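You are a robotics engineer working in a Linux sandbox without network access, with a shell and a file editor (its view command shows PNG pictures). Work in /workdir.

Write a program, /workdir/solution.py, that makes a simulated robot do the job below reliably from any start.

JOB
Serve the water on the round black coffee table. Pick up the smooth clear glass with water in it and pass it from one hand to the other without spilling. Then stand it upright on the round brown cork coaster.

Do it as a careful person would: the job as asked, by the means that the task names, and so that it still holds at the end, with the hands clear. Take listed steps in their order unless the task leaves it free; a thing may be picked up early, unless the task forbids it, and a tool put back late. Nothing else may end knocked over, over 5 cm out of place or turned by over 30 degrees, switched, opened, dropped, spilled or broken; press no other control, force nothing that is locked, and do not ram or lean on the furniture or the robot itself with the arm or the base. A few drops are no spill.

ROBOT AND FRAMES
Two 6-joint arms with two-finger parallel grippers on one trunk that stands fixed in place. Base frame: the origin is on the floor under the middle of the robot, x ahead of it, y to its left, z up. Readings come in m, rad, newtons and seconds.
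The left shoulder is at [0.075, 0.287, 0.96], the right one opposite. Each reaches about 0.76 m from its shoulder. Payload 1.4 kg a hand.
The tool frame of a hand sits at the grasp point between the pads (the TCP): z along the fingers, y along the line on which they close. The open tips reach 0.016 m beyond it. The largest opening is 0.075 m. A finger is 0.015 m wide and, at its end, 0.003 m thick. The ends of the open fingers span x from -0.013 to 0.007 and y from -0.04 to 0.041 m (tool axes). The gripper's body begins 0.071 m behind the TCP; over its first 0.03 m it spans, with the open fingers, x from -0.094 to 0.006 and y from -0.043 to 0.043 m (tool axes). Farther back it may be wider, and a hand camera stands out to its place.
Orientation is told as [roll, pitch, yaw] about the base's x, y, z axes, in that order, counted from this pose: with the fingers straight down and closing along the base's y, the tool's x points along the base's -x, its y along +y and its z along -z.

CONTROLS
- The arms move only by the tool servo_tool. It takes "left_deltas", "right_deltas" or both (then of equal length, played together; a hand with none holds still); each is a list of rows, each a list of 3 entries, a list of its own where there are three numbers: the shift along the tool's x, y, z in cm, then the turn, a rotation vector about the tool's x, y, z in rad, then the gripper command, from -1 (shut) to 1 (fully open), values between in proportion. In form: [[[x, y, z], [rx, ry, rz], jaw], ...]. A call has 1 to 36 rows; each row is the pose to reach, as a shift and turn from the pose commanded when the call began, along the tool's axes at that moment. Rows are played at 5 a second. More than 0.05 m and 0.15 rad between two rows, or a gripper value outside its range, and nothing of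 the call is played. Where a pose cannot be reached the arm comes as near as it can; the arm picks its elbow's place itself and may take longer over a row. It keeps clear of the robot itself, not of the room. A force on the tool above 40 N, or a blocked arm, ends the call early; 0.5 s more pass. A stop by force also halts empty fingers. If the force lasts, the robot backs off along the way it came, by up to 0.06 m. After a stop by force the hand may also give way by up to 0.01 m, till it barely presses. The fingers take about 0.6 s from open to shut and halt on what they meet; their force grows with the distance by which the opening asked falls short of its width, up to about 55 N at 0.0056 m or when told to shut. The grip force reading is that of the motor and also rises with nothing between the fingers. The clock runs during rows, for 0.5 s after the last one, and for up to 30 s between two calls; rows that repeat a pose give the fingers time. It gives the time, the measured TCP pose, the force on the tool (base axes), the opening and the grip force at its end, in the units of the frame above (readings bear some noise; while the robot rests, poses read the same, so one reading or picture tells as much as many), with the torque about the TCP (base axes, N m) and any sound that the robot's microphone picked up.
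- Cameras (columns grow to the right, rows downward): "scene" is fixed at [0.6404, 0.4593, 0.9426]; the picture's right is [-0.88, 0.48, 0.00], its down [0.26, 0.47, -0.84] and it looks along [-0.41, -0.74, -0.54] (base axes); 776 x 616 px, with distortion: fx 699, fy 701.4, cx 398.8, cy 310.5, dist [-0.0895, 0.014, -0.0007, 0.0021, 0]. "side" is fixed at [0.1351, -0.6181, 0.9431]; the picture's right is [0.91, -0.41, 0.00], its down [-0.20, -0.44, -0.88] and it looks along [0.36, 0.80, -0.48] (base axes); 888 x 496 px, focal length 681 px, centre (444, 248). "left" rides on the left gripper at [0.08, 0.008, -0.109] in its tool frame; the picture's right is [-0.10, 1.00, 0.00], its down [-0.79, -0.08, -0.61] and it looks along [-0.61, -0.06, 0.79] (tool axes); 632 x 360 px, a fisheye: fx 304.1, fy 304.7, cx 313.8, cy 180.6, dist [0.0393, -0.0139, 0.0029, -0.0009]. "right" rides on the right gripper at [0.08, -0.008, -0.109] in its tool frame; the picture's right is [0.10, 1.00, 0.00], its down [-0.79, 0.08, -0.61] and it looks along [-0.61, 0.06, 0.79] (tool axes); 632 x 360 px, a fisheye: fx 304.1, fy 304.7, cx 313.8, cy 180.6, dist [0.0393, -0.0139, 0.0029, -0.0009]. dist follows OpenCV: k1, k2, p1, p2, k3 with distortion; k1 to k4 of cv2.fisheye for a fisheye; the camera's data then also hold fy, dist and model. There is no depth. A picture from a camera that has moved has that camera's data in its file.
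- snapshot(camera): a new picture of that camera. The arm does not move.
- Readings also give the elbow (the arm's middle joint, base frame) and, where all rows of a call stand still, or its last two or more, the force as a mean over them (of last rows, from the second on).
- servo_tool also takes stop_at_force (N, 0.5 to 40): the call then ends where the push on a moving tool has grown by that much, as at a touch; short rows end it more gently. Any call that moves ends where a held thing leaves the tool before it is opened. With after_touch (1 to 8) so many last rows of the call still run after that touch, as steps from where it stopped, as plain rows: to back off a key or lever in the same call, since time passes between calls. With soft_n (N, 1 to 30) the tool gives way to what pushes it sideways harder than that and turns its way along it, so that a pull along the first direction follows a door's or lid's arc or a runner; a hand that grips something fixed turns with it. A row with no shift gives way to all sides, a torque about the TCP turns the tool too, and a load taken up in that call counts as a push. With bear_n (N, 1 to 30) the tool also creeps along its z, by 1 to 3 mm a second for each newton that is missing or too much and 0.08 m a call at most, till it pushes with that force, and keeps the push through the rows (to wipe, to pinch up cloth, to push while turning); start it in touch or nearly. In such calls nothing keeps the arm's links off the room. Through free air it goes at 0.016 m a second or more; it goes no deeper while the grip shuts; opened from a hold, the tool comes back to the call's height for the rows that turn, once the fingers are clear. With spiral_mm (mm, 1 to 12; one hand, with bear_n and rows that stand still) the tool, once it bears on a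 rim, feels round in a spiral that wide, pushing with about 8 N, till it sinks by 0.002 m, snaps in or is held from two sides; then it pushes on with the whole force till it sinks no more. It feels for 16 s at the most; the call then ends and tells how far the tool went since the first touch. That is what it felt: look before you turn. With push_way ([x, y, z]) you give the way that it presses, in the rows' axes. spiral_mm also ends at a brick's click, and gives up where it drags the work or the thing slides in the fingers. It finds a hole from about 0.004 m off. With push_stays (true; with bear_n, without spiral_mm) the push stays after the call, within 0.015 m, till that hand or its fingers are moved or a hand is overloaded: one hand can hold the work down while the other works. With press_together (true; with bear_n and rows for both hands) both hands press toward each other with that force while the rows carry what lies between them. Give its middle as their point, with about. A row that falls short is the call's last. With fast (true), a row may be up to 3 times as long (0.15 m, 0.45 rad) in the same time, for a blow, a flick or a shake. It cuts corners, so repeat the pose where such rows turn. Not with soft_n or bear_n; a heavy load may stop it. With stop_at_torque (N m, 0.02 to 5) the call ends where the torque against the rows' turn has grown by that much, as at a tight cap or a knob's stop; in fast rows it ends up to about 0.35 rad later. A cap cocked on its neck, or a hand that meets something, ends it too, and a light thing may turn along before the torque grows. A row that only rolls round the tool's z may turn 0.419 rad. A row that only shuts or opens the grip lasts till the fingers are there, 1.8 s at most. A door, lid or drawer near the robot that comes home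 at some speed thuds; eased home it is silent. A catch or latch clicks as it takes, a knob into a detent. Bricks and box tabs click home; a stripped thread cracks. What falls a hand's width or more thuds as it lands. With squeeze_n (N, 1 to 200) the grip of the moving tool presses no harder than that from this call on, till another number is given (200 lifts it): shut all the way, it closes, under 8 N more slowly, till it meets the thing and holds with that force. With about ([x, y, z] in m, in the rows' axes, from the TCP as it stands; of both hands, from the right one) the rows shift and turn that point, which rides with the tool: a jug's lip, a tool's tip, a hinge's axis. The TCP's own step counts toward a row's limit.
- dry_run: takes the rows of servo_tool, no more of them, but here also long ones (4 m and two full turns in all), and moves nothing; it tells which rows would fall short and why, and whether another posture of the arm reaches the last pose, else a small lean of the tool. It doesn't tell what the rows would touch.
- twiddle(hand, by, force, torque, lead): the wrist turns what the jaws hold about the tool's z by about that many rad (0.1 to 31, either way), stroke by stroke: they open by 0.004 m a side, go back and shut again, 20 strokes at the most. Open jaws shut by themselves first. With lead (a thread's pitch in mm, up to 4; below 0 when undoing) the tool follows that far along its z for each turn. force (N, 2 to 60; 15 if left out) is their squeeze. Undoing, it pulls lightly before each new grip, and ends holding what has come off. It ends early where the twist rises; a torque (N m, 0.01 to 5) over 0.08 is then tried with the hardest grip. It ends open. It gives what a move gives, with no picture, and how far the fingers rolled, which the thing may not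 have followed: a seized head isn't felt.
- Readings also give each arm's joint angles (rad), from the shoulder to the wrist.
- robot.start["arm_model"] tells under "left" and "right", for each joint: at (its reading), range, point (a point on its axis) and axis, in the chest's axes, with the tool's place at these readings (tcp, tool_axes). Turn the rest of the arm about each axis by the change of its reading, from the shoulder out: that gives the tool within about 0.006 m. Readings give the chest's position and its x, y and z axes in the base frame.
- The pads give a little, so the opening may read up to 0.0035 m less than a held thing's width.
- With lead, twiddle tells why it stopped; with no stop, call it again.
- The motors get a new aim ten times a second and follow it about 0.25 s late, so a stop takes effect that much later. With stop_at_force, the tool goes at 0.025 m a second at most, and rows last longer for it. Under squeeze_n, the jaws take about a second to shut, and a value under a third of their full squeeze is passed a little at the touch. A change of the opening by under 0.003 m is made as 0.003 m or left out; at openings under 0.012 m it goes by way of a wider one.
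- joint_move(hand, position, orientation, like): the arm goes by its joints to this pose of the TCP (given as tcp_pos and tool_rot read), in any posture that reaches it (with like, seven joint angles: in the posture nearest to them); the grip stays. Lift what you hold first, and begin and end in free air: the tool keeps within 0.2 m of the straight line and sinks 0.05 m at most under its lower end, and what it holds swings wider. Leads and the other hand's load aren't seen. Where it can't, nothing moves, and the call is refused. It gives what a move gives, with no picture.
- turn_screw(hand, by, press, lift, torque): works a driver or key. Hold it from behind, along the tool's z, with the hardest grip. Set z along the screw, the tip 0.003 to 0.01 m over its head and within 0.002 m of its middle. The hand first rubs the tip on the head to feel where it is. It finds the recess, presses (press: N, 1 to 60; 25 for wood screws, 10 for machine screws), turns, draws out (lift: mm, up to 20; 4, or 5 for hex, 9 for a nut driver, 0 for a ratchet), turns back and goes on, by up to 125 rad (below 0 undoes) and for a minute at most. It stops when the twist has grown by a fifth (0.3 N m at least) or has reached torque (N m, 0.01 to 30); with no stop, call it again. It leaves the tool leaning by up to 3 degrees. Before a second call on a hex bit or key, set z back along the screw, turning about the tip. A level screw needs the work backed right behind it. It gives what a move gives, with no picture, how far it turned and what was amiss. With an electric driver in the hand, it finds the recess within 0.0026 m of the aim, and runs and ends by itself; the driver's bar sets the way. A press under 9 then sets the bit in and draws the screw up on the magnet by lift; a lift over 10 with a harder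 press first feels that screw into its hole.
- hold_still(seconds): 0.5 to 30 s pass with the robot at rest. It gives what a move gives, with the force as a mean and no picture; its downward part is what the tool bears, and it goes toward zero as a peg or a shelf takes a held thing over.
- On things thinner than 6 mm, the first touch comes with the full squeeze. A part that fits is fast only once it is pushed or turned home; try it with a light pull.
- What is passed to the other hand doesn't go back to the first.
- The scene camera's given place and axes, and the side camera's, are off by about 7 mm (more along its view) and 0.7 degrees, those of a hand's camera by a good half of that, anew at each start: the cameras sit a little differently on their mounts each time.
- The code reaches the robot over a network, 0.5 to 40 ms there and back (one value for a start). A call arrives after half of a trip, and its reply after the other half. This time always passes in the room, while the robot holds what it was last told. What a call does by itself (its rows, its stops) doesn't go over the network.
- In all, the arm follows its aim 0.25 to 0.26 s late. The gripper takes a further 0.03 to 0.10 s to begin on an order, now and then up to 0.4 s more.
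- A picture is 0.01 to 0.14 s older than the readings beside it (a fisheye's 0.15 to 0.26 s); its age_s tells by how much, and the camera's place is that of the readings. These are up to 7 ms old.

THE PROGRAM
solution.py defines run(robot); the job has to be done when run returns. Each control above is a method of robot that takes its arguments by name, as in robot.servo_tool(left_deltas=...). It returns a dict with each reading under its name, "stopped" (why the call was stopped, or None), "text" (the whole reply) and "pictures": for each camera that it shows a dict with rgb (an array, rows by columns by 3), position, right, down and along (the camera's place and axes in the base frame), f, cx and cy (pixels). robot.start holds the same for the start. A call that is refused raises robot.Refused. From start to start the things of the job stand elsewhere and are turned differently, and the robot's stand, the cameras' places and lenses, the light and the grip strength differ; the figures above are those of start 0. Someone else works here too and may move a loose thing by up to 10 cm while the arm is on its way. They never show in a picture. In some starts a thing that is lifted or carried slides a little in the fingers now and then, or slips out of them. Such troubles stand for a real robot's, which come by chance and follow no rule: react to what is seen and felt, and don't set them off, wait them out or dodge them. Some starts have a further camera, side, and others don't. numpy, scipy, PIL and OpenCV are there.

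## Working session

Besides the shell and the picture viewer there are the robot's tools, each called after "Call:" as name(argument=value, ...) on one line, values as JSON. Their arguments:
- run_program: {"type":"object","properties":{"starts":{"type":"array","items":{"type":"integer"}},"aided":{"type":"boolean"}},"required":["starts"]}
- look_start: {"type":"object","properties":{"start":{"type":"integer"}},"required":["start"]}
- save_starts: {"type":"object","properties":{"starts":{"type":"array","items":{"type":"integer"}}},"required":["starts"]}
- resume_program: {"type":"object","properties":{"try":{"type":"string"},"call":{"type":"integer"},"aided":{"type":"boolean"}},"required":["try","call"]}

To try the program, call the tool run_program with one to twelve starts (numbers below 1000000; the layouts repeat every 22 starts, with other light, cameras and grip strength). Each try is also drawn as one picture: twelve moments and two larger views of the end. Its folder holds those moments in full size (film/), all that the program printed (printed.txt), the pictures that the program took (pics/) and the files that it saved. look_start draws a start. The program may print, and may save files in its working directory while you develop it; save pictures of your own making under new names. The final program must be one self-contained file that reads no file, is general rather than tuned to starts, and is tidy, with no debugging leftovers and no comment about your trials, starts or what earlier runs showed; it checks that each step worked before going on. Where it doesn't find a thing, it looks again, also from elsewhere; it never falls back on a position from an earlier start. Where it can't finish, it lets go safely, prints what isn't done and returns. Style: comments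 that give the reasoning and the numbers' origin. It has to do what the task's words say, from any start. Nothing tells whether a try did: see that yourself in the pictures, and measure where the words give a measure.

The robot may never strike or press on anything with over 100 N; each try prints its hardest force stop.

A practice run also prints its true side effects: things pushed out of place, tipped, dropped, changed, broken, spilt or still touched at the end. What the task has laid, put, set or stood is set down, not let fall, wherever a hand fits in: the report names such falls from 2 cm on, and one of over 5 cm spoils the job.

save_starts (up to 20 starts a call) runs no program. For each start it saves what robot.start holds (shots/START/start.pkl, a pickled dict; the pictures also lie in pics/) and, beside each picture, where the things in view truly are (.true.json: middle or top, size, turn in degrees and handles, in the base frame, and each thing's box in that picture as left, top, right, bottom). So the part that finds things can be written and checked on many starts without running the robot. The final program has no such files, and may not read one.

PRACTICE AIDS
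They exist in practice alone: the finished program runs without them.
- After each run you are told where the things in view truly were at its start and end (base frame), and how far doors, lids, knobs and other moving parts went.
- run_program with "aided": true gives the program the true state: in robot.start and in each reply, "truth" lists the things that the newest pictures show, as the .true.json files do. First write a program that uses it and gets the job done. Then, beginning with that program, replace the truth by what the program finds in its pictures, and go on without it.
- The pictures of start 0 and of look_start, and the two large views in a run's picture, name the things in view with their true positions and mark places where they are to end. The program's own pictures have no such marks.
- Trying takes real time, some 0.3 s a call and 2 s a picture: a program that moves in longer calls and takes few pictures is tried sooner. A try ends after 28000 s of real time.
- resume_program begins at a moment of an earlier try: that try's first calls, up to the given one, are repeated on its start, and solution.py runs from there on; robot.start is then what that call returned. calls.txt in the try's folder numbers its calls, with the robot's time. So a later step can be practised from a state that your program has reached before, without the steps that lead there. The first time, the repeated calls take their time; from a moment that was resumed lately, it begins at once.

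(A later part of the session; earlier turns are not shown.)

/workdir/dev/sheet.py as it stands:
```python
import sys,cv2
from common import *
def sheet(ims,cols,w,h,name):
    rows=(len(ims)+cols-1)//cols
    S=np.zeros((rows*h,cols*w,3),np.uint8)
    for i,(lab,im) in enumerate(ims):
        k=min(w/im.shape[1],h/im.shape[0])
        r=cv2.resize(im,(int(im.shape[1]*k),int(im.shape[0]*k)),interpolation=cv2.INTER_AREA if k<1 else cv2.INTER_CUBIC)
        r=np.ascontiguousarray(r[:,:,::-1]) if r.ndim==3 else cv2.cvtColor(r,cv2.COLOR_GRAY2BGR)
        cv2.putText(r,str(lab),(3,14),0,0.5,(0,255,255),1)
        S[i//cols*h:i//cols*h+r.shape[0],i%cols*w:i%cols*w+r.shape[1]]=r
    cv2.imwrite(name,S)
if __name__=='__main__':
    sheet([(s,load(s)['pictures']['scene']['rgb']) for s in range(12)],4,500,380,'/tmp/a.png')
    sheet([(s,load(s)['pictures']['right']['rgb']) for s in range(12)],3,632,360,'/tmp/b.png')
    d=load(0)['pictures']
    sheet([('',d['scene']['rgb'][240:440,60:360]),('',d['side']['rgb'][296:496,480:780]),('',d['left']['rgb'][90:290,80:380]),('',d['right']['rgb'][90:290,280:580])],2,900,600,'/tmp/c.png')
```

```bash
cd /workdir/dev; python an5.py 023_start269 36 275 | grep -v '## coaster' | cut -c1-200
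```

```text
      ## standing [-0.3  0.4  3.5] [ 1.7 -0.2] 0.4
      ## sideways 1.4
 39  46.1 o_on>pick_up>move>send |r [  43   -0  -18] ln 70.2 rl -0.2 w 75.0 e [  -1   -0   -1] t 0 gap 0 
 40  47.1 on>pick_up>settle>send |r [  44   -4  -17] ln 69.6 rl  0.6 w 75.0 e [  -2    3   -2] t 0 gap 0 
 41  48.0 on>pick_up>settle>send |r [  43    2  -20] ln 70.1 rl -0.2 w 75.0 e [  -0   -3    1] t 0 gap 0 
 42  51.1 _up>close_on>move>send |r [  15   -1  -21] ln 70.0 rl -0.1 w 75.0 e [   1   -0    2] t 0 gap 0 
 43  52.5 >close_on>set_jaw>send |r [  15   -1  -20] ln 70.2 rl  0.2 w 73.2 e [   1   -0    1] t 0 gap 0 
 44  54.0 k_up>shift_weight>send |r [  14   -1  -22] ln 70.4 rl -0.1 w 73.2 e [   3   -0    3] t 0 gap 0 
 45  56.0 o_on>pick_up>move>send |r [  12    0  -23] ln 69.6 rl  0.4 w 73.2 e [  -1    2   -3] t 1 gap 33 
 46  56.9 on>pick_up>settle>send |r [  13    1  -23] ln 70.1 rl -0.1 w 73.2 e [  -0   -0    1] t 0 gap 37 
 47  58.4 on>pick_up>settle>send |r [  11   -2  -66] ln 71.4 rl -1.2 w 69.7 e [   5   -3    7] t 0 gap 0 
 48  59.4 _on>pick_up>watch>look |r [  11   -2  -66] ln 71.4 rl -1.2 w 69.7 e [   5   -3    7] t 0 gap 0 
      ## watch right [  4.5  -1.3 -46.8] [-0.3 -1.7  0. ] 0.38 gap -0
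      ## Setback: the glass has slid in the right hand.
 53  62.6 _go>set_down>move>send |r [  14    1  -66] ln 72.0 rl -1.0 w 69.7 e [   1   -2    2] t 1 gap 1 
 54  64.1 down>shift_weight>send |r [  13    2  -64] ln 71.9 rl -0.4 w 69.7 e [   1   -1   -0] t 1 gap 1 
      ## sunk [ 1.3 -0.4 -0.3]
 55  65.1 >set_down>release>send |r [  13    0  -65] ln 71.8 rl -0.4 w 69.7 e [   0    1   -0] t 1 gap 0 
 56  66.6 n>release>set_jaw>send |r [  13    1  -65] ln 71.8 rl -0.4 w 75.0 e [   0    1   -0] t 0 gap 0 
 57  70.4 down>release>move>send |r [  61   -2  -62] ln 71.4 rl  0.5 w 75.0 e [  -2    3   -4] t 0 gap 0 
 58  72.9 down>release>move>send t 0 gap 0 
      ## [(0.0347, [0.529, -0.151, 0.543], 0.49), (0.0315, [0.569, 0.033, 0.503], 0.44), (0.0315, [0.698, -0.115, 0.503], 0.31), (0.0445, [0.607, -0.234, 0.547], 0.31), (0.0445, [0.706, -0.015, 0.547]
      ## standing [-0.9  1.5 -0.1] [-0.4 -0.1] 0.6
      ## pass 0.07 [0.436 0.017 0.431] 75.0 25.0
      ## pick right 50.0 0.02 70.0
 77  99.5 o_on>pick_up>move>send t 0 gap 0 
 78 100.6 le>>go_on>pick_up>look t 0 gap 0 
      ## standing [2.2 1.4 2.8] [0.9 0.7] 0.43
 83 105.0 o_on>pick_up>move>send |r [  69    2  -81] ln 70.5 rl -0.5 w 75.0 e [   1   -2    2] t 0 gap 0 
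 84 106.0 le>>go_on>pick_up>look |r [  69    2  -81] ln 70.5 rl -0.5 w 75.0 e [   1   -2    2] t 0 gap 0 
      ## standing [-1.7  0.   0.3] [0.1 0.5] 0.44
 89 111.1 o_on>pick_up>move>send |r [  53   -1  -21] ln 70.3 rl -0.6 w 75.0 e [   1   -0    2] t 0 gap 0 
 90 112.0 on>pick_up>settle>send |r [  55   -2  -17] ln 69.8 rl  0.6 w 75.0 e [  -1    1   -2] t 0 gap 0 
 91 113.0 on>pick_up>settle>send |r [  56   -6  -17] ln 69.7 rl  0.3 w 75.0 e [  -2    4   -2] t 0 gap 0 
 92 114.0 le>>go_on>pick_up>look |r [  56   -6  -17] ln 69.7 rl  0.3 w 75.0 e [  -2    4   -2] t 0 gap 0 
      ## standing [-1.1  0.9  3. ] [ 1.4 -0.6] 0.4
      ## sideways 1.4
 97 117.3 o_on>pick_up>move>send |r [  46   -4  -18] ln 69.7 rl -0.0 w 75.0 e [  -2   -0   -1] t 0 gap 0 
 98 118.3 on>pick_up>settle>send |r [  44   -4  -20] ln 70.3 rl  0.0 w 75.0 e [   1   -0    1] t 0 gap 0 
 99 119.2 on>pick_up>settle>send |r [  46   -5  -17] ln 69.6 rl -0.0 w 75.0 e [  -1    1   -2] t 0 gap 0 
100 122.4 _up>close_on>move>send |r [   9   -3  -21] ln 69.9 rl -0.4 w 75.0 e [   1   -1    2] t 0 gap 0 
101 123.9 >close_on>set_jaw>send |r [   9   -4  -21] ln 70.2 rl -0.4 w 72.0 e [   2   -1    2] t 0 gap 0 
102 125.5 k_up>shift_weight>send |r [   8   -4  -22] ln 70.4 rl -0.4 w 72.0 e [   2   -1    3] t 0 gap 0 
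103 127.7 o_on>pick_up>move>send |r [   6    1  -75] ln 72.8 rl -2.3 w  0.0 e [  10   -7   16] t 0 gap 0 stopped in row 7 (right hand): the held thing left the tool; the commanded pose is now the meas
      ## Setback: stopped in row 7 (right hand): the held thing left the tool; the commanded pose is now the measured one.
104 131.9 t_go>release>move>send |r [   8   -0 -121] ln 72.4 rl -1.9 w  0.0 e [  -2    2   -4] t 0 gap 0 
105 134.2 t_go>release>move>send t 0 gap 0 
      ## [(0.0315, [0.569, 0.033, 0.503], 0.44), (0.0347, [0.535, -0.147, 0.543], 0.43), (0.0315, [0.697, -0.115, 0.503], 0.3), (0.0445, [0.607, -0.237, 0.547], 0.29), (0.0445, [0.706, -0.013, 0.547],
      ## standing [-0.8  2.  -0. ] [-0.1 -0.2] 0.58
      ## pass 0.07 [0.433 0.017 0.431] 75.0 25.0
      ## pick right 50.0 0.02 70.0
124 159.6 o_on>pick_up>move>send t 0 gap 0 
125 160.6 le>>go_on>pick_up>look t 0 gap 0 
      ## standing [0.7 1.  1. ] [0.1 0.4] 0.43
130 165.1 o_on>pick_up>move>send |r [  69    3  -80] ln 70.0 rl -0.3 w 75.0 e [   0   -1    1] t 0 gap 0 
131 166.2 le>>go_on>pick_up>look |r [  68    2  -80] ln 70.0 rl -0.3 w 75.0 e [   1   -1    1] t 0 gap 0 
      ## standing [-0.3  0.6  0.1] [-0.1  0.6] 0.42
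136 170.4 o_on>pick_up>move>send |r [  51    2  -21] ln 70.2 rl -0.6 w 75.0 e [   1   -1    2] t 0 gap 0 
137 171.4 on>pick_up>settle>send |r [  52    1  -19] ln 70.2 rl  0.1 w 75.0 e [  -0   -0    0] t 0 gap 0 
138 172.3 on>pick_up>settle>send |r [  52   -1  -18] ln 69.9 rl  0.0 w 75.0 e [  -1    2   -1] t 0 gap 0 
139 173.4 le>>go_on>pick_up>look |r [  52   -1  -18] ln 69.9 rl  0.0 w 75.0 e [  -1    2   -1] t 0 gap 0 
      ## standing [-1.4  1.   2.7] [-0.5  0.7] 0.42
      ## sideways 1.1
144 176.5 o_on>pick_up>move>send |r [  45   -4  -17] ln 69.5 rl  0.4 w 75.0 e [  -2    2   -2] t 0 gap 0 
145 177.4 on>pick_up>settle>send |r [  43   -1  -19] ln 70.1 rl  0.1 w 75.0 e [   0   -1   -0] t 0 gap 0 
146 178.4 on>pick_up>settle>send |r [  45   -6  -17] ln 69.6 rl  0.1 w 75.0 e [  -2    4   -2] t 0 gap 0 
147 181.5 _up>close_on>move>send |r [   8   -2  -20] ln 69.8 rl -0.2 w 75.0 e [   0   -0    1] t 0 gap 0 
148 183.1 >close_on>set_jaw>send |r [   8   -2  -20] ln 70.0 rl -0.2 w 72.8 e [   0   -0    1] t 0 gap 0 
149 184.6 k_up>shift_weight>send |r [   7   -1  -22] ln 70.4 rl -0.4 w 72.8 e [   2   -1    3] t 0 gap 0 
150 186.7 o_on>pick_up>move>send |r [  -4    9  -76] ln 72.9 rl -2.6 w  0.0 e [  10  -10   17] t 0 gap 0 stopped in row 7 (right hand): the held thing left the tool; the commanded pose is now the meas
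      ## Setback: stopped in row 7 (right hand): the held thing left the tool; the commanded pose is now the measured one.
151 190.9 t_go>release>move>send |r [  -2    7 -121] ln 72.5 rl -2.1 w  0.0 e [  -2    3   -4] t 0 gap 0 
152 193.2 t_go>release>move>send t 0 gap 0 
      ## [(0.0315, [0.568, 0.035, 0.503], 0.48), (0.0347, [0.532, -0.145, 0.543], 0.44), (0.0315, [0.695, -0.112, 0.503], 0.35), (0.0445, [0.607, -0.234, 0.547], 0.3), (0.0445, [0.703, -0.01, 0.547], 
      ## standing [ 1.3  0.9 -1. ] [ 0.2 -0.2] 0.62
      ## pass 0.07 [0.433 0.017 0.431] 75.0 25.0
      ## pick right 50.0 -0.01 70.0
171 219.0 o_on>pick_up>move>send t 0 gap 0 
172 220.0 le>>go_on>pick_up>look t 0 gap 0 
      ## standing [-0.   0.9  0.1] [0.2 0.5] 0.42
177 225.1 o_on>pick_up>move>send |r [  68    2  -80] ln 70.2 rl -0.2 w 74.8 e [   1   -0    1] t 0 gap 0 
178 226.1 le>>go_on>pick_up>look |r [  68    2  -80] ln 70.2 rl -0.2 w 74.8 e [   1   -0    1] t 0 gap 0 
      ## standing [-2.3  0.3  3.4] [-1.5 -0.1] 0.42
183 230.8 o_on>pick_up>move>send |r [  53   -0  -20] ln 70.1 rl -0.4 w 74.8 e [   0   -0    1] t 0 gap 0 
184 231.7 on>pick_up>settle>send |r [  53    1  -18] ln 70.0 rl  0.3 w 74.8 e [  -0   -1   -1] t 0 gap 0 
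185 232.7 on>pick_up>settle>send |r [  54   -3  -17] ln 69.8 rl  0.2 w 74.8 e [  -2    3   -2] t 0 gap 0 
186 233.7 le>>go_on>pick_up>look |r [  54   -3  -17] ln 69.8 rl  0.2 w 74.8 e [  -2    3   -2] t 0 gap 0 
      ## standing [0.5 0.2 2.7] [ 1.5 -1.3] 0.37
      ## sideways 1.6
191 236.5 o_on>pick_up>move>send |r [  43   -2  -19] ln 70.1 rl -0.0 w 74.8 e [  -0    1    0] t 0 gap 0 
192 237.4 on>pick_up>settle>send |r [  43   -2  -19] ln 70.1 rl -0.0 w 74.8 e [  -0    1    0] t 0 gap 0 
193 238.4 on>pick_up>settle>send |r [  43   -2  -19] ln 70.0 rl -0.1 w 74.8 e [  -0    0    0] t 0 gap 0 
194 241.6 _up>close_on>move>send |r [  10   -2  -18] ln 69.6 rl  0.0 w 74.8 e [  -1    0   -1] t 0 gap 0 
195 242.9 >close_on>set_jaw>send |r [  10   -2  -19] ln 69.9 rl  0.0 w 72.9 e [  -1   -0   -0] t 0 gap 0 
196 244.4 k_up>shift_weight>send |r [   9   -1  -20] ln 70.1 rl -0.0 w 72.9 e [  -0   -1    1] t 0 gap 0 
197 246.4 o_on>pick_up>move>send |r [   8    1  -21] ln 69.3 rl  0.8 w 72.9 e [  -3    2   -4] t 1 gap 34 
198 247.3 on>pick_up>settle>send |r [   8   -1  -21] ln 70.1 rl -0.2 w 72.9 e [  -0    1   -0] t 0 gap 38 
199 248.3 on>pick_up>settle>send |r [   8    1  -21] ln 70.2 rl  0.0 w 72.9 e [   0   -2    1] t 0 gap 39 
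200 249.3 _on>pick_up>watch>look |r [   8   -0  -21] ln 70.2 rl  0.0 w 72.9 e [   0   -2    1] t 0 gap 39 
      ## watch right [ 2.6 -2.3 -1.1] [-0.8 -1.1  0. ] 0.33 gap 40
      ## pass 0.07 [0.433 0.014 0.431] 75.0 25.0
205 256.9 s_over>carry>move>send |r [ -16  -20  -80] ln 73.5 rl -3.0 w  0.0 e [   8  -18   20] t 0 gap 0 stopped in row 11 (right hand): the held thing left the tool; the commanded pose is now the mea
      ## Setback: stopped in row 11 (right hand): the held thing left the tool; the commanded pose is now the measured one.
206 261.1 t_go>release>move>send |r [ -15  -21 -127] ln 73.3 rl -2.9 w  0.0 e [  -1    1   -3] t 0 gap 0 
207 263.4 t_go>release>move>send t 0 gap 0 
      ## [(0.0347, [0.509, -0.096, 0.543], 0.51), (0.0315, [0.569, 0.033, 0.503], 0.43), (0.0445, [0.608, -0.235, 0.547], 0.38), (0.0315, [0.698, -0.115, 0.503], 0.33), (0.0445, [0.706, -0.015, 0.547]
      ## standing [-0.8  0.2  0. ] [-0.1 -0.3] 0.67
      ## pass 0.07 [0.436 0.017 0.431] 75.0 25.0
      ## pick right 60.0 0.96 70.0
226 289.4 o_on>pick_up>move>send t 0 gap 0 
227 290.4 le>>go_on>pick_up>look t 0 gap 0 
      ## standing [-1.3  1.7 -0.3] [-0.7  0.2] 0.41
232 295.2 o_on>pick_up>move>send |r [  72   -2  -80] ln 69.8 rl -0.1 w 75.0 e [  -0    0    1] t 0 gap 0 
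233 296.2 le>>go_on>pick_up>look |r [  72   -2  -80] ln 69.8 rl -0.1 w 75.0 e [  -0    0    1] t 0 gap 0 
      ## standing [ 0.4 -0.   1.6] [ 0.4 -0.3] 0.39
238 301.2 o_on>pick_up>move>send |r [  54   -1  -20] ln 70.2 rl -0.3 w 75.0 e [   0   -1    1] t 0 gap 0 
239 302.2 on>pick_up>settle>send |r [  53   -1  -19] ln 70.2 rl -0.2 w 75.0 e [   1   -0    0] t 0 gap 0 
240 303.1 on>pick_up>settle>send |r [  54   -3  -18] ln 69.8 rl  0.1 w 75.0 e [  -0    1   -1] t 0 gap 0 
241 304.1 le>>go_on>pick_up>look |r [  54   -3  -18] ln 69.8 rl  0.1 w 75.0 e [  -0    1   -1] t 0 gap 0 
      ## standing [-2.9  1.5  1.8] [-0.6 -0.4] 0.42
      ## sideways 1.1
246 306.9 o_on>pick_up>move>send |r [  46   -6  -19] ln 69.8 rl  0.2 w 75.0 e [  -1   -0   -0] t 0 gap 0 
247 307.8 on>pick_up>settle>send |r [  47  -10  -16] ln 69.3 rl  0.6 w 75.0 e [  -2    4   -3] t 0 gap 0 
248 308.8 on>pick_up>settle>send |r [  44   -5  -20] ln 70.3 rl -0.1 w 75.0 e [   1   -1    1] t 0 gap 0 
249 311.9 _up>close_on>move>send |r [  12   -5  -22] ln 70.5 rl -0.0 w 75.0 e [   2   -0    3] t 0 gap 0 
250 313.5 >close_on>set_jaw>send |r [  13   -7  -22] ln 70.4 rl  0.2 w 72.2 e [   3   -0    3] t 0 gap 0 
251 315.0 k_up>shift_weight>send |r [  12   -7  -22] ln 70.6 rl  0.1 w 72.2 e [   4   -0    3] t 0 gap 0 
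252 316.9 o_on>pick_up>move>send |r [  10   -4  -24] ln 70.1 rl  0.2 w 72.2 e [   0    0   -1] t 1 gap 34 
253 317.9 on>pick_up>settle>send |r [  11   -4  -24] ln 70.1 rl  0.1 w 72.2 e [   0    0   -1] t 1 gap 34 
254 318.8 on>pick_up>settle>send |r [  10   -5  -25] ln 70.0 rl -0.6 w 72.2 e [   1    0    2] t 1 gap 36 
255 319.9 _on>pick_up>watch>look |r [  10   -5  -25] ln 70.0 rl -0.6 w 72.2 e [   1    0    2] t 1 gap 36 
      ## watch right [ 3.3 -3.4 -0.3] [-3.6 -0.3  0. ] 0.28 gap 41
      ## pass 0.07 [0.433 0.014 0.431] 75.0 25.0
260 325.3 s_over>carry>move>send |r [   3   -8  -77] ln 72.9 rl -3.0 w  0.0 e [  10   -9   18] t 0 gap 0 stopped in row 8 (right hand): the held thing left the tool; the commanded pose is now the meas
      ## Setback: stopped in row 8 (right hand): the held thing left the tool; the commanded pose is now the measured one.
261 329.4 t_go>release>move>send |r [   5   -9 -124] ln 72.8 rl -2.8 w  0.0 e [  -2    1   -3] t 0 gap 0 
262 331.8 t_go>release>move>send t 0 gap 0 
```

View /workdir/runs/023_start269/film.png

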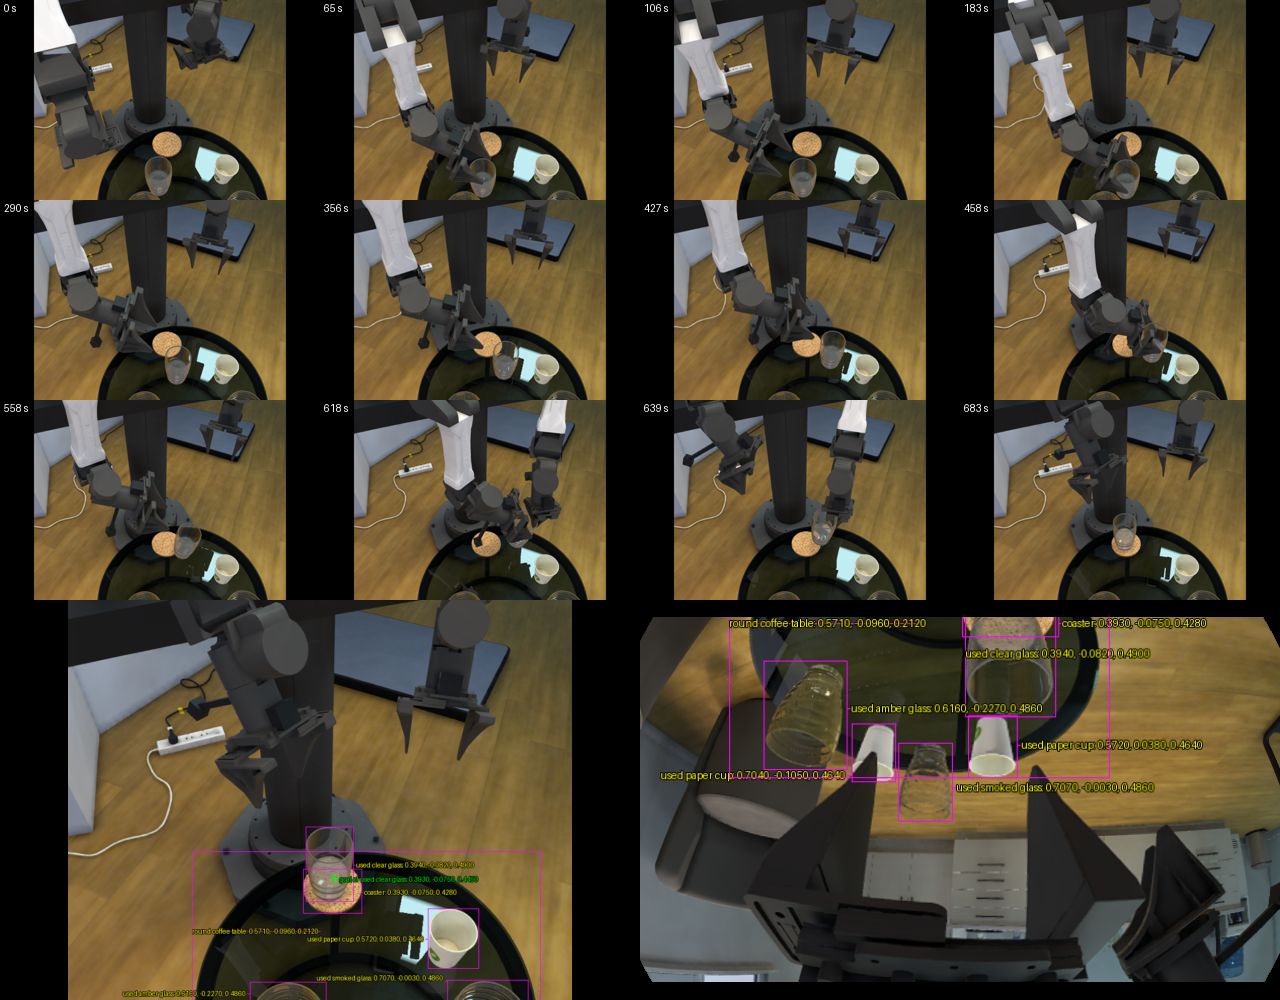

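```bash
cd /workdir/dev; python an5.py 023_start269 300 548 | grep -v '## coaster\|## \[\|## standing\|pick_up>look' | cut -c1-170
```

```text
      ## sideways 2.2
301 373.5 o_on>pick_up>move>send |r [  43   -8  -16] ln 69.6 rl  0.5 w 75.0 e [  -2    3   -3] t 0 gap 0 
302 374.5 on>pick_up>settle>send |r [  40   -3  -21] ln 70.2 rl -0.1 w 75.0 e [   1   -1    2] t 0 gap 0 
303 375.4 on>pick_up>settle>send |r [  39   -4  -20] ln 70.5 rl -0.4 w 75.0 e [   2   -1    1] t 0 gap 0 
304 378.6 _up>close_on>move>send |r [   5   -4  -20] ln 70.2 rl -0.3 w 75.0 e [  -0   -1    1] t 0 gap 0 
305 380.1 >close_on>set_jaw>send |r [   5   -4  -20] ln 70.2 rl -0.2 w 72.2 e [  -0   -0    1] t 0 gap 0 
306 381.6 k_up>shift_weight>send |r [   6   -3  -21] ln 70.4 rl -0.4 w 72.2 e [   1   -2    2] t 0 gap 0 
307 383.6 o_on>pick_up>move>send |r [   4   -1  -22] ln 69.8 rl  0.3 w 72.2 e [  -2    2   -5] t 1 gap 32 
308 384.5 on>pick_up>settle>send |r [   4   -3  -22] ln 70.0 rl -0.0 w 72.2 e [   0    0    2] t 1 gap 39 
309 385.5 on>pick_up>settle>send |r [   5   -4  -20] ln 70.4 rl -0.4 w 72.2 e [   2   -2    3] t 0 gap 42 
310 386.5 _on>pick_up>watch>look |r [   4   -3  -20] ln 70.4 rl -0.4 w 72.2 e [   2   -2    3] t 0 gap 42 
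      ## watch right [-0.8 -0.6  0.5] [ 0.9 -0.8 -0. ] 0.32 gap 44
      ## pass 0.07 [0.433 0.014 0.431] 75.0 25.0
315 393.3 s_over>carry>move>send |r [  -8  -10  -72] ln 72.7 rl -2.2 w  0.0 e [   6   -9   13] t 0 gap 0 stopped in row 10 (right hand): the held thing left the tool; the
      ## Setback: stopped in row 10 (right hand): the held thing left the tool; the commanded pose is now the measured one.
316 397.5 t_go>release>move>send |r [  -7  -12 -120] ln 72.4 rl -1.9 w  0.0 e [  -1    2   -2] t 0 gap 0 
317 399.8 t_go>release>move>send t 0 gap 0 
      ## pass 0.07 [0.433 0.017 0.431] 75.0 25.0
      ## pick right 70.0 0.96 70.0
336 427.0 o_on>pick_up>move>send t 0 gap 0 
342 432.9 o_on>pick_up>move>send |r [  68    2  -81] ln 70.3 rl -0.3 w 74.5 e [   1   -2    2] t 0 gap 0 
348 438.6 o_on>pick_up>move>send |r [  50    3  -22] ln 70.2 rl -0.5 w 74.5 e [   1   -2    3] t 0 gap 0 
349 439.6 on>pick_up>settle>send |r [  52   -1  -17] ln 69.8 rl  0.6 w 74.5 e [  -0    3   -2] t 0 gap 0 
350 440.5 on>pick_up>settle>send |r [  51    2  -19] ln 70.1 rl -0.3 w 74.5 e [   0   -1   -0] t 0 gap 0 
      ## sideways 2.2
356 444.8 o_on>pick_up>move>send |r [  41   -3  -19] ln 70.0 rl -0.0 w 74.5 e [  -1   -1   -0] t 0 gap 0 
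357 445.8 on>pick_up>settle>send |r [  41   -5  -19] ln 70.0 rl -0.1 w 74.5 e [   0    0    0] t 0 gap 0 
358 446.7 on>pick_up>settle>send |r [  41   -5  -19] ln 69.9 rl -0.0 w 74.5 e [  -0    1   -0] t 0 gap 0 
359 449.9 _up>close_on>move>send |r [   6   -5  -20] ln 70.2 rl -0.3 w 74.5 e [   1    1    1] t 0 gap 0 
360 451.4 >close_on>set_jaw>send |r [   6   -6  -20] ln 70.2 rl -0.2 w 72.5 e [   1    1    1] t 0 gap 0 
361 452.9 k_up>shift_weight>send |r [   6   -5  -21] ln 70.3 rl -0.1 w 72.5 e [   2    0    2] t 0 gap 0 
362 454.9 o_on>pick_up>move>send |r [   4   -4  -23] ln 69.6 rl  0.5 w 72.5 e [  -1    4   -2] t 1 gap 34 
363 455.8 on>pick_up>settle>send |r [   6   -2  -22] ln 70.2 rl -0.1 w 72.5 e [  -0   -1    1] t 1 gap 38 
364 456.8 on>pick_up>settle>send |r [   5   -3  -23] ln 70.1 rl -0.2 w 72.5 e [   1   -1    2] t 1 gap 38 
365 457.8 _on>pick_up>watch>look |r [   4   -4  -22] ln 70.0 rl -0.2 w 72.5 e [   1    0    1] t 1 gap 38 
      ## watch right [-2.4 -1.9 -1.8] [0.7 0.3 0. ] 0.31 gap 39
      ## pass 0.07 [0.433 0.014 0.431] 75.0 25.0
370 464.7 s_over>carry>move>send |r [ -18  -12  -81] ln 73.3 rl -3.3 w  0.0 e [   6  -24   20] t 0 gap 0 stopped in row 8 (right hand): the held thing left the tool; the 
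      ## Setback: stopped in row 8 (right hand): the held thing left the tool; the commanded pose is now the measured one.
371 468.9 t_go>release>move>send |r [ -16  -13 -128] ln 73.0 rl -3.0 w  0.0 e [  -2    2   -3] t 0 gap 0 
372 471.2 t_go>release>move>send t 0 gap 0 
      ## pass 0.07 [0.433 0.017 0.431] 75.0 25.0
      ## pick right 70.0 0.96 70.0
391 497.0 o_on>pick_up>move>send t 0 gap 0 
397 502.7 o_on>pick_up>move>send |r [  68    1  -80] ln 70.1 rl -0.0 w 74.5 e [  -0   -1    1] t 0 gap 0 
403 508.8 o_on>pick_up>move>send |r [  50    2  -21] ln 70.4 rl -0.6 w 74.5 e [   0   -1    2] t 0 gap 0 
404 509.7 on>pick_up>settle>send |r [  51    3  -19] ln 70.0 rl  0.0 w 74.5 e [  -0   -1   -0] t 0 gap 0 
405 510.7 on>pick_up>settle>send |r [  54   -3  -15] ln 69.4 rl  0.8 w 74.5 e [  -3    4   -4] t 0 gap 0 
      ## sideways 1.6
411 515.0 o_on>pick_up>move>send |r [  41   -9  -16] ln 69.1 rl  0.9 w 74.5 e [  -2    3   -3] t 0 gap 0 
412 515.9 on>pick_up>settle>send |r [  40   -5  -19] ln 70.3 rl  0.2 w 74.5 e [   0   -1    0] t 0 gap 0 
413 516.9 on>pick_up>settle>send |r [  42   -9  -17] ln 69.7 rl  0.2 w 74.5 e [  -2    3   -2] t 0 gap 0 
414 520.0 _up>close_on>move>send |r [   3   -5  -21] ln 70.5 rl -0.7 w 74.5 e [   1   -1    2] t 0 gap 0 
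415 521.6 >close_on>set_jaw>send |r [   4   -6  -21] ln 70.5 rl -0.5 w 72.0 e [   1   -0    2] t 0 gap 0 
416 523.1 k_up>shift_weight>send |r [   3   -7  -22] ln 70.5 rl -0.6 w 72.0 e [   3   -0    3] t 0 gap 0 
417 525.3 o_on>pick_up>move>send |r [   0  -30  -69] ln 72.4 rl -2.1 w  4.2 e [  10   -5   14] t 12 gap 4 stopped in row 7 (right hand): the held thing left the tool; the
      ## Setback: stopped in row 7 (right hand): the held thing left the tool; the commanded pose is now the measured one.
418 529.5 t_go>release>move>send |r [  13  -22  -74] ln 69.1 rl  0.9 w  2.5 e [ -13   11  -21] t 14 gap 27 
419 531.5 t_go>release>move>send t 9 gap 3 stopped in row 6 (right hand): the held thing left the tool; the commanded pose is now the measured one
      ## Setback: stopped in row 6 (right hand): the held thing left the tool; the commanded pose is now the measured one.
      ## pass 0.07 [0.43  0.014 0.431] 75.0 25.0
      ## pick right 70.0 0.96 70.0
438 557.2 o_on>pick_up>move>send t 9 gap 3 
444 562.7 o_on>pick_up>move>send |r [  60    6  -77] ln 70.0 rl  0.0 w 75.0 e [  -0   -1    1] t 9 gap 3 
450 568.5 o_on>pick_up>move>send |r [  43    7  -18] ln 70.0 rl -0.4 w 75.0 e [  -0   -2    2] t 9 gap 3 
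451 569.4 on>pick_up>settle>send |r [  44    5  -14] ln 70.3 rl  0.3 w 75.0 e [  -1    1   -2] t 9 gap 3 
452 570.4 on>pick_up>settle>send |r [  45    2  -13] ln 69.5 rl  0.5 w 75.0 e [  -2    4   -3] t 9 gap 3 
      ## sideways 7.8
458 574.9 o_on>pick_up>move>send |r [  35   -8  -13] ln 69.2 rl  0.6 w 75.0 e [  -2    4   -3] t 9 gap 3 
459 575.9 on>pick_up>settle>send |r [  34   -1  -16] ln 70.1 rl -0.1 w 75.0 e [  -0   -2    0] t 9 gap 3 
460 576.8 on>pick_up>settle>send |r [  33   -4  -16] ln 70.2 rl  0.2 w 75.0 e [   1    0    0] t 9 gap 3 
461 580.0 _up>close_on>move>send |r [  -4   -2  -20] ln 70.4 rl -0.5 w 75.0 e [   2   -1    4] t 8 gap 3 
462 581.5 >close_on>set_jaw>send |r [  -4   -4  -19] ln 70.3 rl -0.1 w 72.7 e [   2   -0    3] t 8 gap 3 
463 583.1 k_up>shift_weight>send |r [  -5   -3  -20] ln 70.7 rl -0.4 w 72.7 e [   4   -2    5] t 8 gap 4 
464 585.1 o_on>pick_up>move>send |r [  -5   -1  -21] ln 70.1 rl  0.1 w 72.7 e [  -0    2   -0] t 9 gap 38 
465 586.0 on>pick_up>settle>send |r [  -4    1  -21] ln 70.5 rl -0.7 w 72.5 e [   1   -4    2] t 8 gap 40 
466 587.0 on>pick_up>settle>send |r [  -5   -1  -20] ln 69.9 rl  0.1 w 72.5 e [   0    1    0] t 9 gap 39 
467 588.0 _on>pick_up>watch>look |r [  -5   -1  -20] ln 69.8 rl  0.1 w 72.5 e [  -0    2    0] t 9 gap 39 
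      ## watch right [-1.1 -2.5  1.1] [-2.8 -9.3  0.2] 0.32 gap 43
      ## pass 0.07 [0.43  0.011 0.431] 75.0 25.0
472 593.9 s_over>carry>move>send |r [  -7   -2  -22] ln 70.3 rl -0.3 w 72.5 e [   3   -2    5] t 9 gap 39 
473 594.9 _over>carry>watch>look |r [  -7   -2  -21] ln 70.2 rl -0.2 w 72.5 e [   2   -2    4] t 9 gap 39 
      ## watch right [-2.8 -3.   0.1] [-2.6 -8.   0.2] 0.28 gap 42
478 598.1 >pass_over>settle>send |r [  -6   -1  -21] ln 69.9 rl  0.2 w 72.5 e [  -1    1   -1] t 9 gap 34 
479 599.0 >pass_over>settle>send |r [  -7   -0  -22] ln 69.6 rl  0.4 w 72.5 e [  -1    0   -1] t 9 gap 33 
480 602.1 on>pass_over>move>send |r [  -6   -0  -22] ln 69.6 rl  0.4 w 72.5 e [  -1    0   -1] t 9 gap 33 
481 604.3 on>pass_over>move>send |r [  -6    0  -22] ln 69.7 rl  0.3 w 72.5 e [  -1   -0   -1] |l [   4  -41  -95] ln 24.1 rl -0.2 w 34.0 e [  -5    1   -5] t 9 gap 33 
482 605.2 >pass_over>settle>send |r [  -6    0  -22] ln 69.7 rl  0.3 w 72.5 e [  -1   -1   -1] |l [  -3  -40 -100] ln 25.1 rl -0.0 w 34.0 e [   3   -0   -0] t 9 gap 33 
483 606.2 >pass_over>settle>send |r [  -6    0  -22] ln 69.7 rl  0.3 w 72.5 e [  -1   -1   -1] |l [   3  -42  -98] ln 24.7 rl  0.1 w 34.0 e [  -3    2   -2] t 9 gap 33 
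484 607.2 n>pass_over>watch>look |r [  -6    0  -22] ln 69.7 rl  0.3 w 72.5 e [  -1   -1   -1] |l [   3  -42  -97] ln 24.6 rl  0.2 w 34.0 e [  -4    2   -3] t 9 gap 33 
      ## watch right [-1.4 -9.7 -1.5] [-4.7 -8.2  0.3] 0.26 gap 36
489 610.5 on>pass_over>move>send |r [  -6    1  -22] ln 69.8 rl  0.3 w 72.5 e [  -1   -1   -0] |l [  -6  -42  -98] ln 25.0 rl -0.1 w 34.0 e [  -2    0    0] t 9 gap 34 
490 615.1 ver>close_on>move>send |r [  -6    1  -22] ln 69.8 rl  0.3 w 72.5 e [  -1   -1   -0] |l [  -7  -42  -40] ln 24.6 rl  0.1 w 34.0 e [  -2    0    2] t 9 gap 34 
491 616.6 >close_on>set_jaw>send |r [  -7   -0  -22] ln 69.8 rl -0.1 w 72.5 e [   0   -3    0] |l [  -8  -38  -39] ln 25.3 rl -1.2 w  6.7 e [   1   -2    1] t 9 gap 34 
492 617.7 n>pass_over>watch>look |r [  -7   -0  -22] ln 69.8 rl -0.1 w 72.5 e [   0   -3    0] |l [  -8  -38  -39] ln 25.3 rl -1.2 w  6.7 e [   1   -2    1] t 9 gap 34 
      ## watch right [ -3.7 -10.1  -0.5] [-4.8 -7.1  0.3] 0.25 gap 38
497 621.1 over>shift_weight>send |r [  -6   -1  -22] ln 69.8 rl -0.1 w 72.5 e [   0   -3   -0] |l [ -10  -38  -41] ln 25.5 rl -1.7 w  6.6 e [   3   -3    2] t 9 gap 34 
498 622.0 pass_over>release>send |r [  -6   -1  -22] ln 69.8 rl -0.1 w 72.5 e [   0    0    0] |l [ -10  -37  -41] ln 25.5 rl -1.8 w  6.6 e [   3   -3    2] t 9 gap 34 
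499 623.4 r>release>set_jaw>send |r [  -4   -1  -21] ln 69.8 rl -0.0 w 75.0 e [  -1    1   -0] |l [  -9  -37  -40] ln 25.5 rl -1.2 w  6.4 e [   3   -2    2] t 8 gap 34 
500 627.1 over>release>move>send |r [  45   -4  -21] ln 69.8 rl  0.2 w 75.0 e [  -2    2   -2] |l [  -9  -36  -41] ln 25.4 rl -0.8 w  6.4 e [   2   -1    1] t 7 gap 33 
501 629.6 over>release>move>send |l [  -9  -36  -41] ln 25.4 rl -0.8 w  6.4 e [   2   -1    1] t 7 gap 33 
502 632.6 on>pass_over>move>send |l [  -9  -36  -41] ln 25.4 rl -0.8 w  6.4 e [   2   -1    1] t 7 gap 33 
503 633.6 n>pass_over>watch>look |l [  -9  -36  -42] ln 25.4 rl -0.8 w  6.4 e [   2   -1    1] t 7 gap 32 
      ## watch left [ 0.   0.6 -1.6] [ 4.7 -5.  -0.2] 0.46 gap 36
508 638.1 >serve>carry>move>send |l [  -9  -36  -43] ln 25.3 rl -0.2 w  6.4 e [  -0   -0    2] t 7 gap 37 
509 639.1 serve>carry>watch>look |l [  -9  -36  -43] ln 25.3 rl -0.2 w  6.4 e [  -0   -0    2] t 7 gap 37 
      ## watch left [-1.   0.9 -1.1] [ 4.2 -4.9 -0.2] 0.39 gap 42
514 643.4 >serve>carry>move>send |l [  -9  -37  -43] ln 25.2 rl -0.1 w  6.4 e [   1   -1    2] t 7 gap 36 
515 644.4 serve>carry>watch>look |l [  -9  -37  -43] ln 25.2 rl -0.1 w  6.4 e [   1   -1    2] t 7 gap 36 
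      ## watch left [-2.9  2.2 -0.4] [ 4.4 -5.4 -0.2] 0.35 gap 42
520 649.1 rve>set_down>move>send |l [  -5  -35  -46] ln 29.9 rl  4.0 w  6.4 e [  -5   -0   -4] t 1 gap 33 
521 650.4 rve>set_down>move>send |l [  -6  -34  -45] ln 30.6 rl  4.1 w  6.4 e [  -2    0    0] t 0 gap 37 
522 653.0 rve>set_down>move>send |l [  -5  -35  -45] ln 30.4 rl  4.1 w  6.4 e [  -2   -1    1] t 0 gap 14 
523 653.9 e>set_down>settle>send |l [  -5  -34  -46] ln 30.8 rl  4.5 w  6.4 e [   1    0    1] t 0 gap 13 
524 654.9 e>set_down>settle>send |l [  -6  -35  -46] ln 30.8 rl  4.3 w  6.4 e [  -0   -0    0] t 0 gap 12 
525 656.6 rve>set_down>move>send |l [  -5  -34  -46] ln 31.1 rl  4.3 w  6.4 e [   4   -1    6] t 1 gap 6 
526 658.2 down>shift_weight>send |l [  -5  -35  -45] ln 30.8 rl  4.4 w  6.4 e [   3   -0    5] t 0 gap 6 
      ## sunk [ 1.8 -2.8  5.1]
527 659.1 >set_down>release>send |l [  -5  -34  -45] ln 30.7 rl  4.3 w  6.4 e [  -0   -0   -0] t 0 gap 6 
528 660.6 n>release>set_jaw>send |l [  -4  -35  -45] ln 30.8 rl  4.3 w 33.5 e [   0   -0   -0] t 0 gap 6 
529 665.0 down>release>move>send |l [   4  -35  -92] ln 29.8 rl  4.0 w 33.5 e [  -5   -0   -8] t 0 gap 6 
530 666.5 down>release>move>send t 0 gap 6 
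      ## Done: the glass was passed from hand to hand and stands on the coaster.
```

```bash
cd /workdir/runs; for d in 01[2-9]_start* 02[0-3]_start*; do [ -f $d/printed.txt ] && echo "$d: $(grep -i 'setback' $d/printed.txt | cut -c1-60 | tr '\n' '|')"; done | cut -c1-330
```

```text
012_start0: 
012_start109: 
012_start6: 
013_start102: 51 Setback: stopped in row 8 (right hand): the held thing le|
013_start104: 
013_start105: 51 Setback: the right arm did not get where it was sent.|52 Setback: the right arm did not get where it was sent.|53 Setback: the right arm did not get where it was sent.|54 Setback: the right arm did not get where it was sent.|55 Setback: the right arm did not get where it was sent.|56 Setback: the right arm did n
013_start107: 128 Setback: the clear glass was not found standing on the t|
013_start108: 45 Setback: stopped in row 7 (right hand): the held thing le|
013_start110: 
013_start13: 
013_start14: 122 Setback: the clear glass was not found standing on the t|140 Setback: the clear glass was not found standing on the t|
013_start18: 
013_start3: 
014_start105: 
014_start107: 
014_start200: 
014_start201: 46 Setback: the glass slid down in the right hand.|
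014_start202: 
014_start203: 39 Setback: stopped in row 7 (right hand): the held thing le|118 Setback: an arm did not get where it was sent.|119 Setback: an arm did not get where it was sent.|120 Setback: an arm did not get where it was sent.|121 Setback: an arm did not get where it was sent.|122 Setback: an arm did not get where it was sent.|
014_start204: 
014_start205: 
014_start206: 126 Setback: the glass is no longer where it was seen.|
014_start207: 
014_start208: 
014_start209: 
015_start208: 
016_start203: 47 Setback: stopped in row 8 (right hand): the held thing le|96 Setback: stopped in row 9 (right hand): the held thing le|
016_start210: 
016_start211: 46 Setback: the glass has slid in the right hand.|110 Setback: an arm did not get where it was sent.|173 Setback: an arm did not get where it was sent.|229 Setback: the glass has slid in the right hand.|287 Setback: an arm did not get where it was sent.|288 Setback: an arm did not get where it was sent.|289 Setback
016_start212: 
016_start213: 99 Setback: the glass has slid in the left hand.|
016_start214: 
016_start215: 
016_start216: 
016_start217: 
016_start218: 
016_start219: 
016_start220: 
017_start211: 
018_start211: 121 Setback: the coaster was not found.|
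018_start221: 
018_start222: 
018_start223: 46 Setback: the glass has slid in the right hand.|
018_start224: 
018_start225: 
018_start226: 47 Setback: stopped in row 15 (right hand): the held thing l|
018_start227: 58 Setback: something on the table has been moved.|
018_start228: 127 Setback: the coaster was not found.|
018_start229: 58 Setback: the glass has slid in the right hand.|
018_start230: 
018_start233: 121 Setback: the coaster was not found.|
019_start229: 
020_start229: 
021_start243: 
021_start244: 24 Setback: the glass is no longer where it was seen.|88 Setback: the glass has slid in the right hand.|
021_start245: 
021_start246: 
021_start248: 24 Setback: the glass is no longer where it was seen.|
021_start249: 
021_start250: 
021_start251: 20 Setback: the right arm did not get where it was sent.|84 Setback: the glass has slid in the right hand.|
021_start252: 95 Setback: the glass slipped out of the left hand.|
021_start253: 107 Setback: the glass slipped out of the left hand.|
021_start254: 85 Setback: the glass has slid in the right hand.|
021_start255: 52 Setback: the glass has slid in the left hand.|109 Setback: there is no room for both hands.|171 Setback: there is no room for both hands.|233 Setback: there is no room for both hands.|295 Setback: there is no room for both hands.|357 Setback: the glass has slid in the left hand.|414 Setback: the glass has slid i
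022_start256: 
022_start257: 
022_start258: 52 Setback: the glass has slid in the right hand.|56 Setback: the right arm did not get where it was sent.|61 Setback: the right arm did not get where it was sent.|
022_start259: 
022_start260: 
022_start261: 
022_start262: 
022_start263: 
022_start264: 
022_start265: 
022_start266: 
022_start269: 92 Setback: the right arm did not get where it was sent.|
023_start258: 
023_start269: 52 Setback: the glass has slid in the right hand.|103 Setback: stopped in row 7 (right hand): the held thing l|150 Setback: stopped in row 7 (right hand): the held thing l|205 Setback: stopped in row 11 (right hand): the held thing |260 Setback: stopped in row 8 (right hand): the held thing l|315 Setback: stopped i
023_start270: 
023_start271: 
023_start272: 
023_start273: 
023_start274: 
023_start275: 
```

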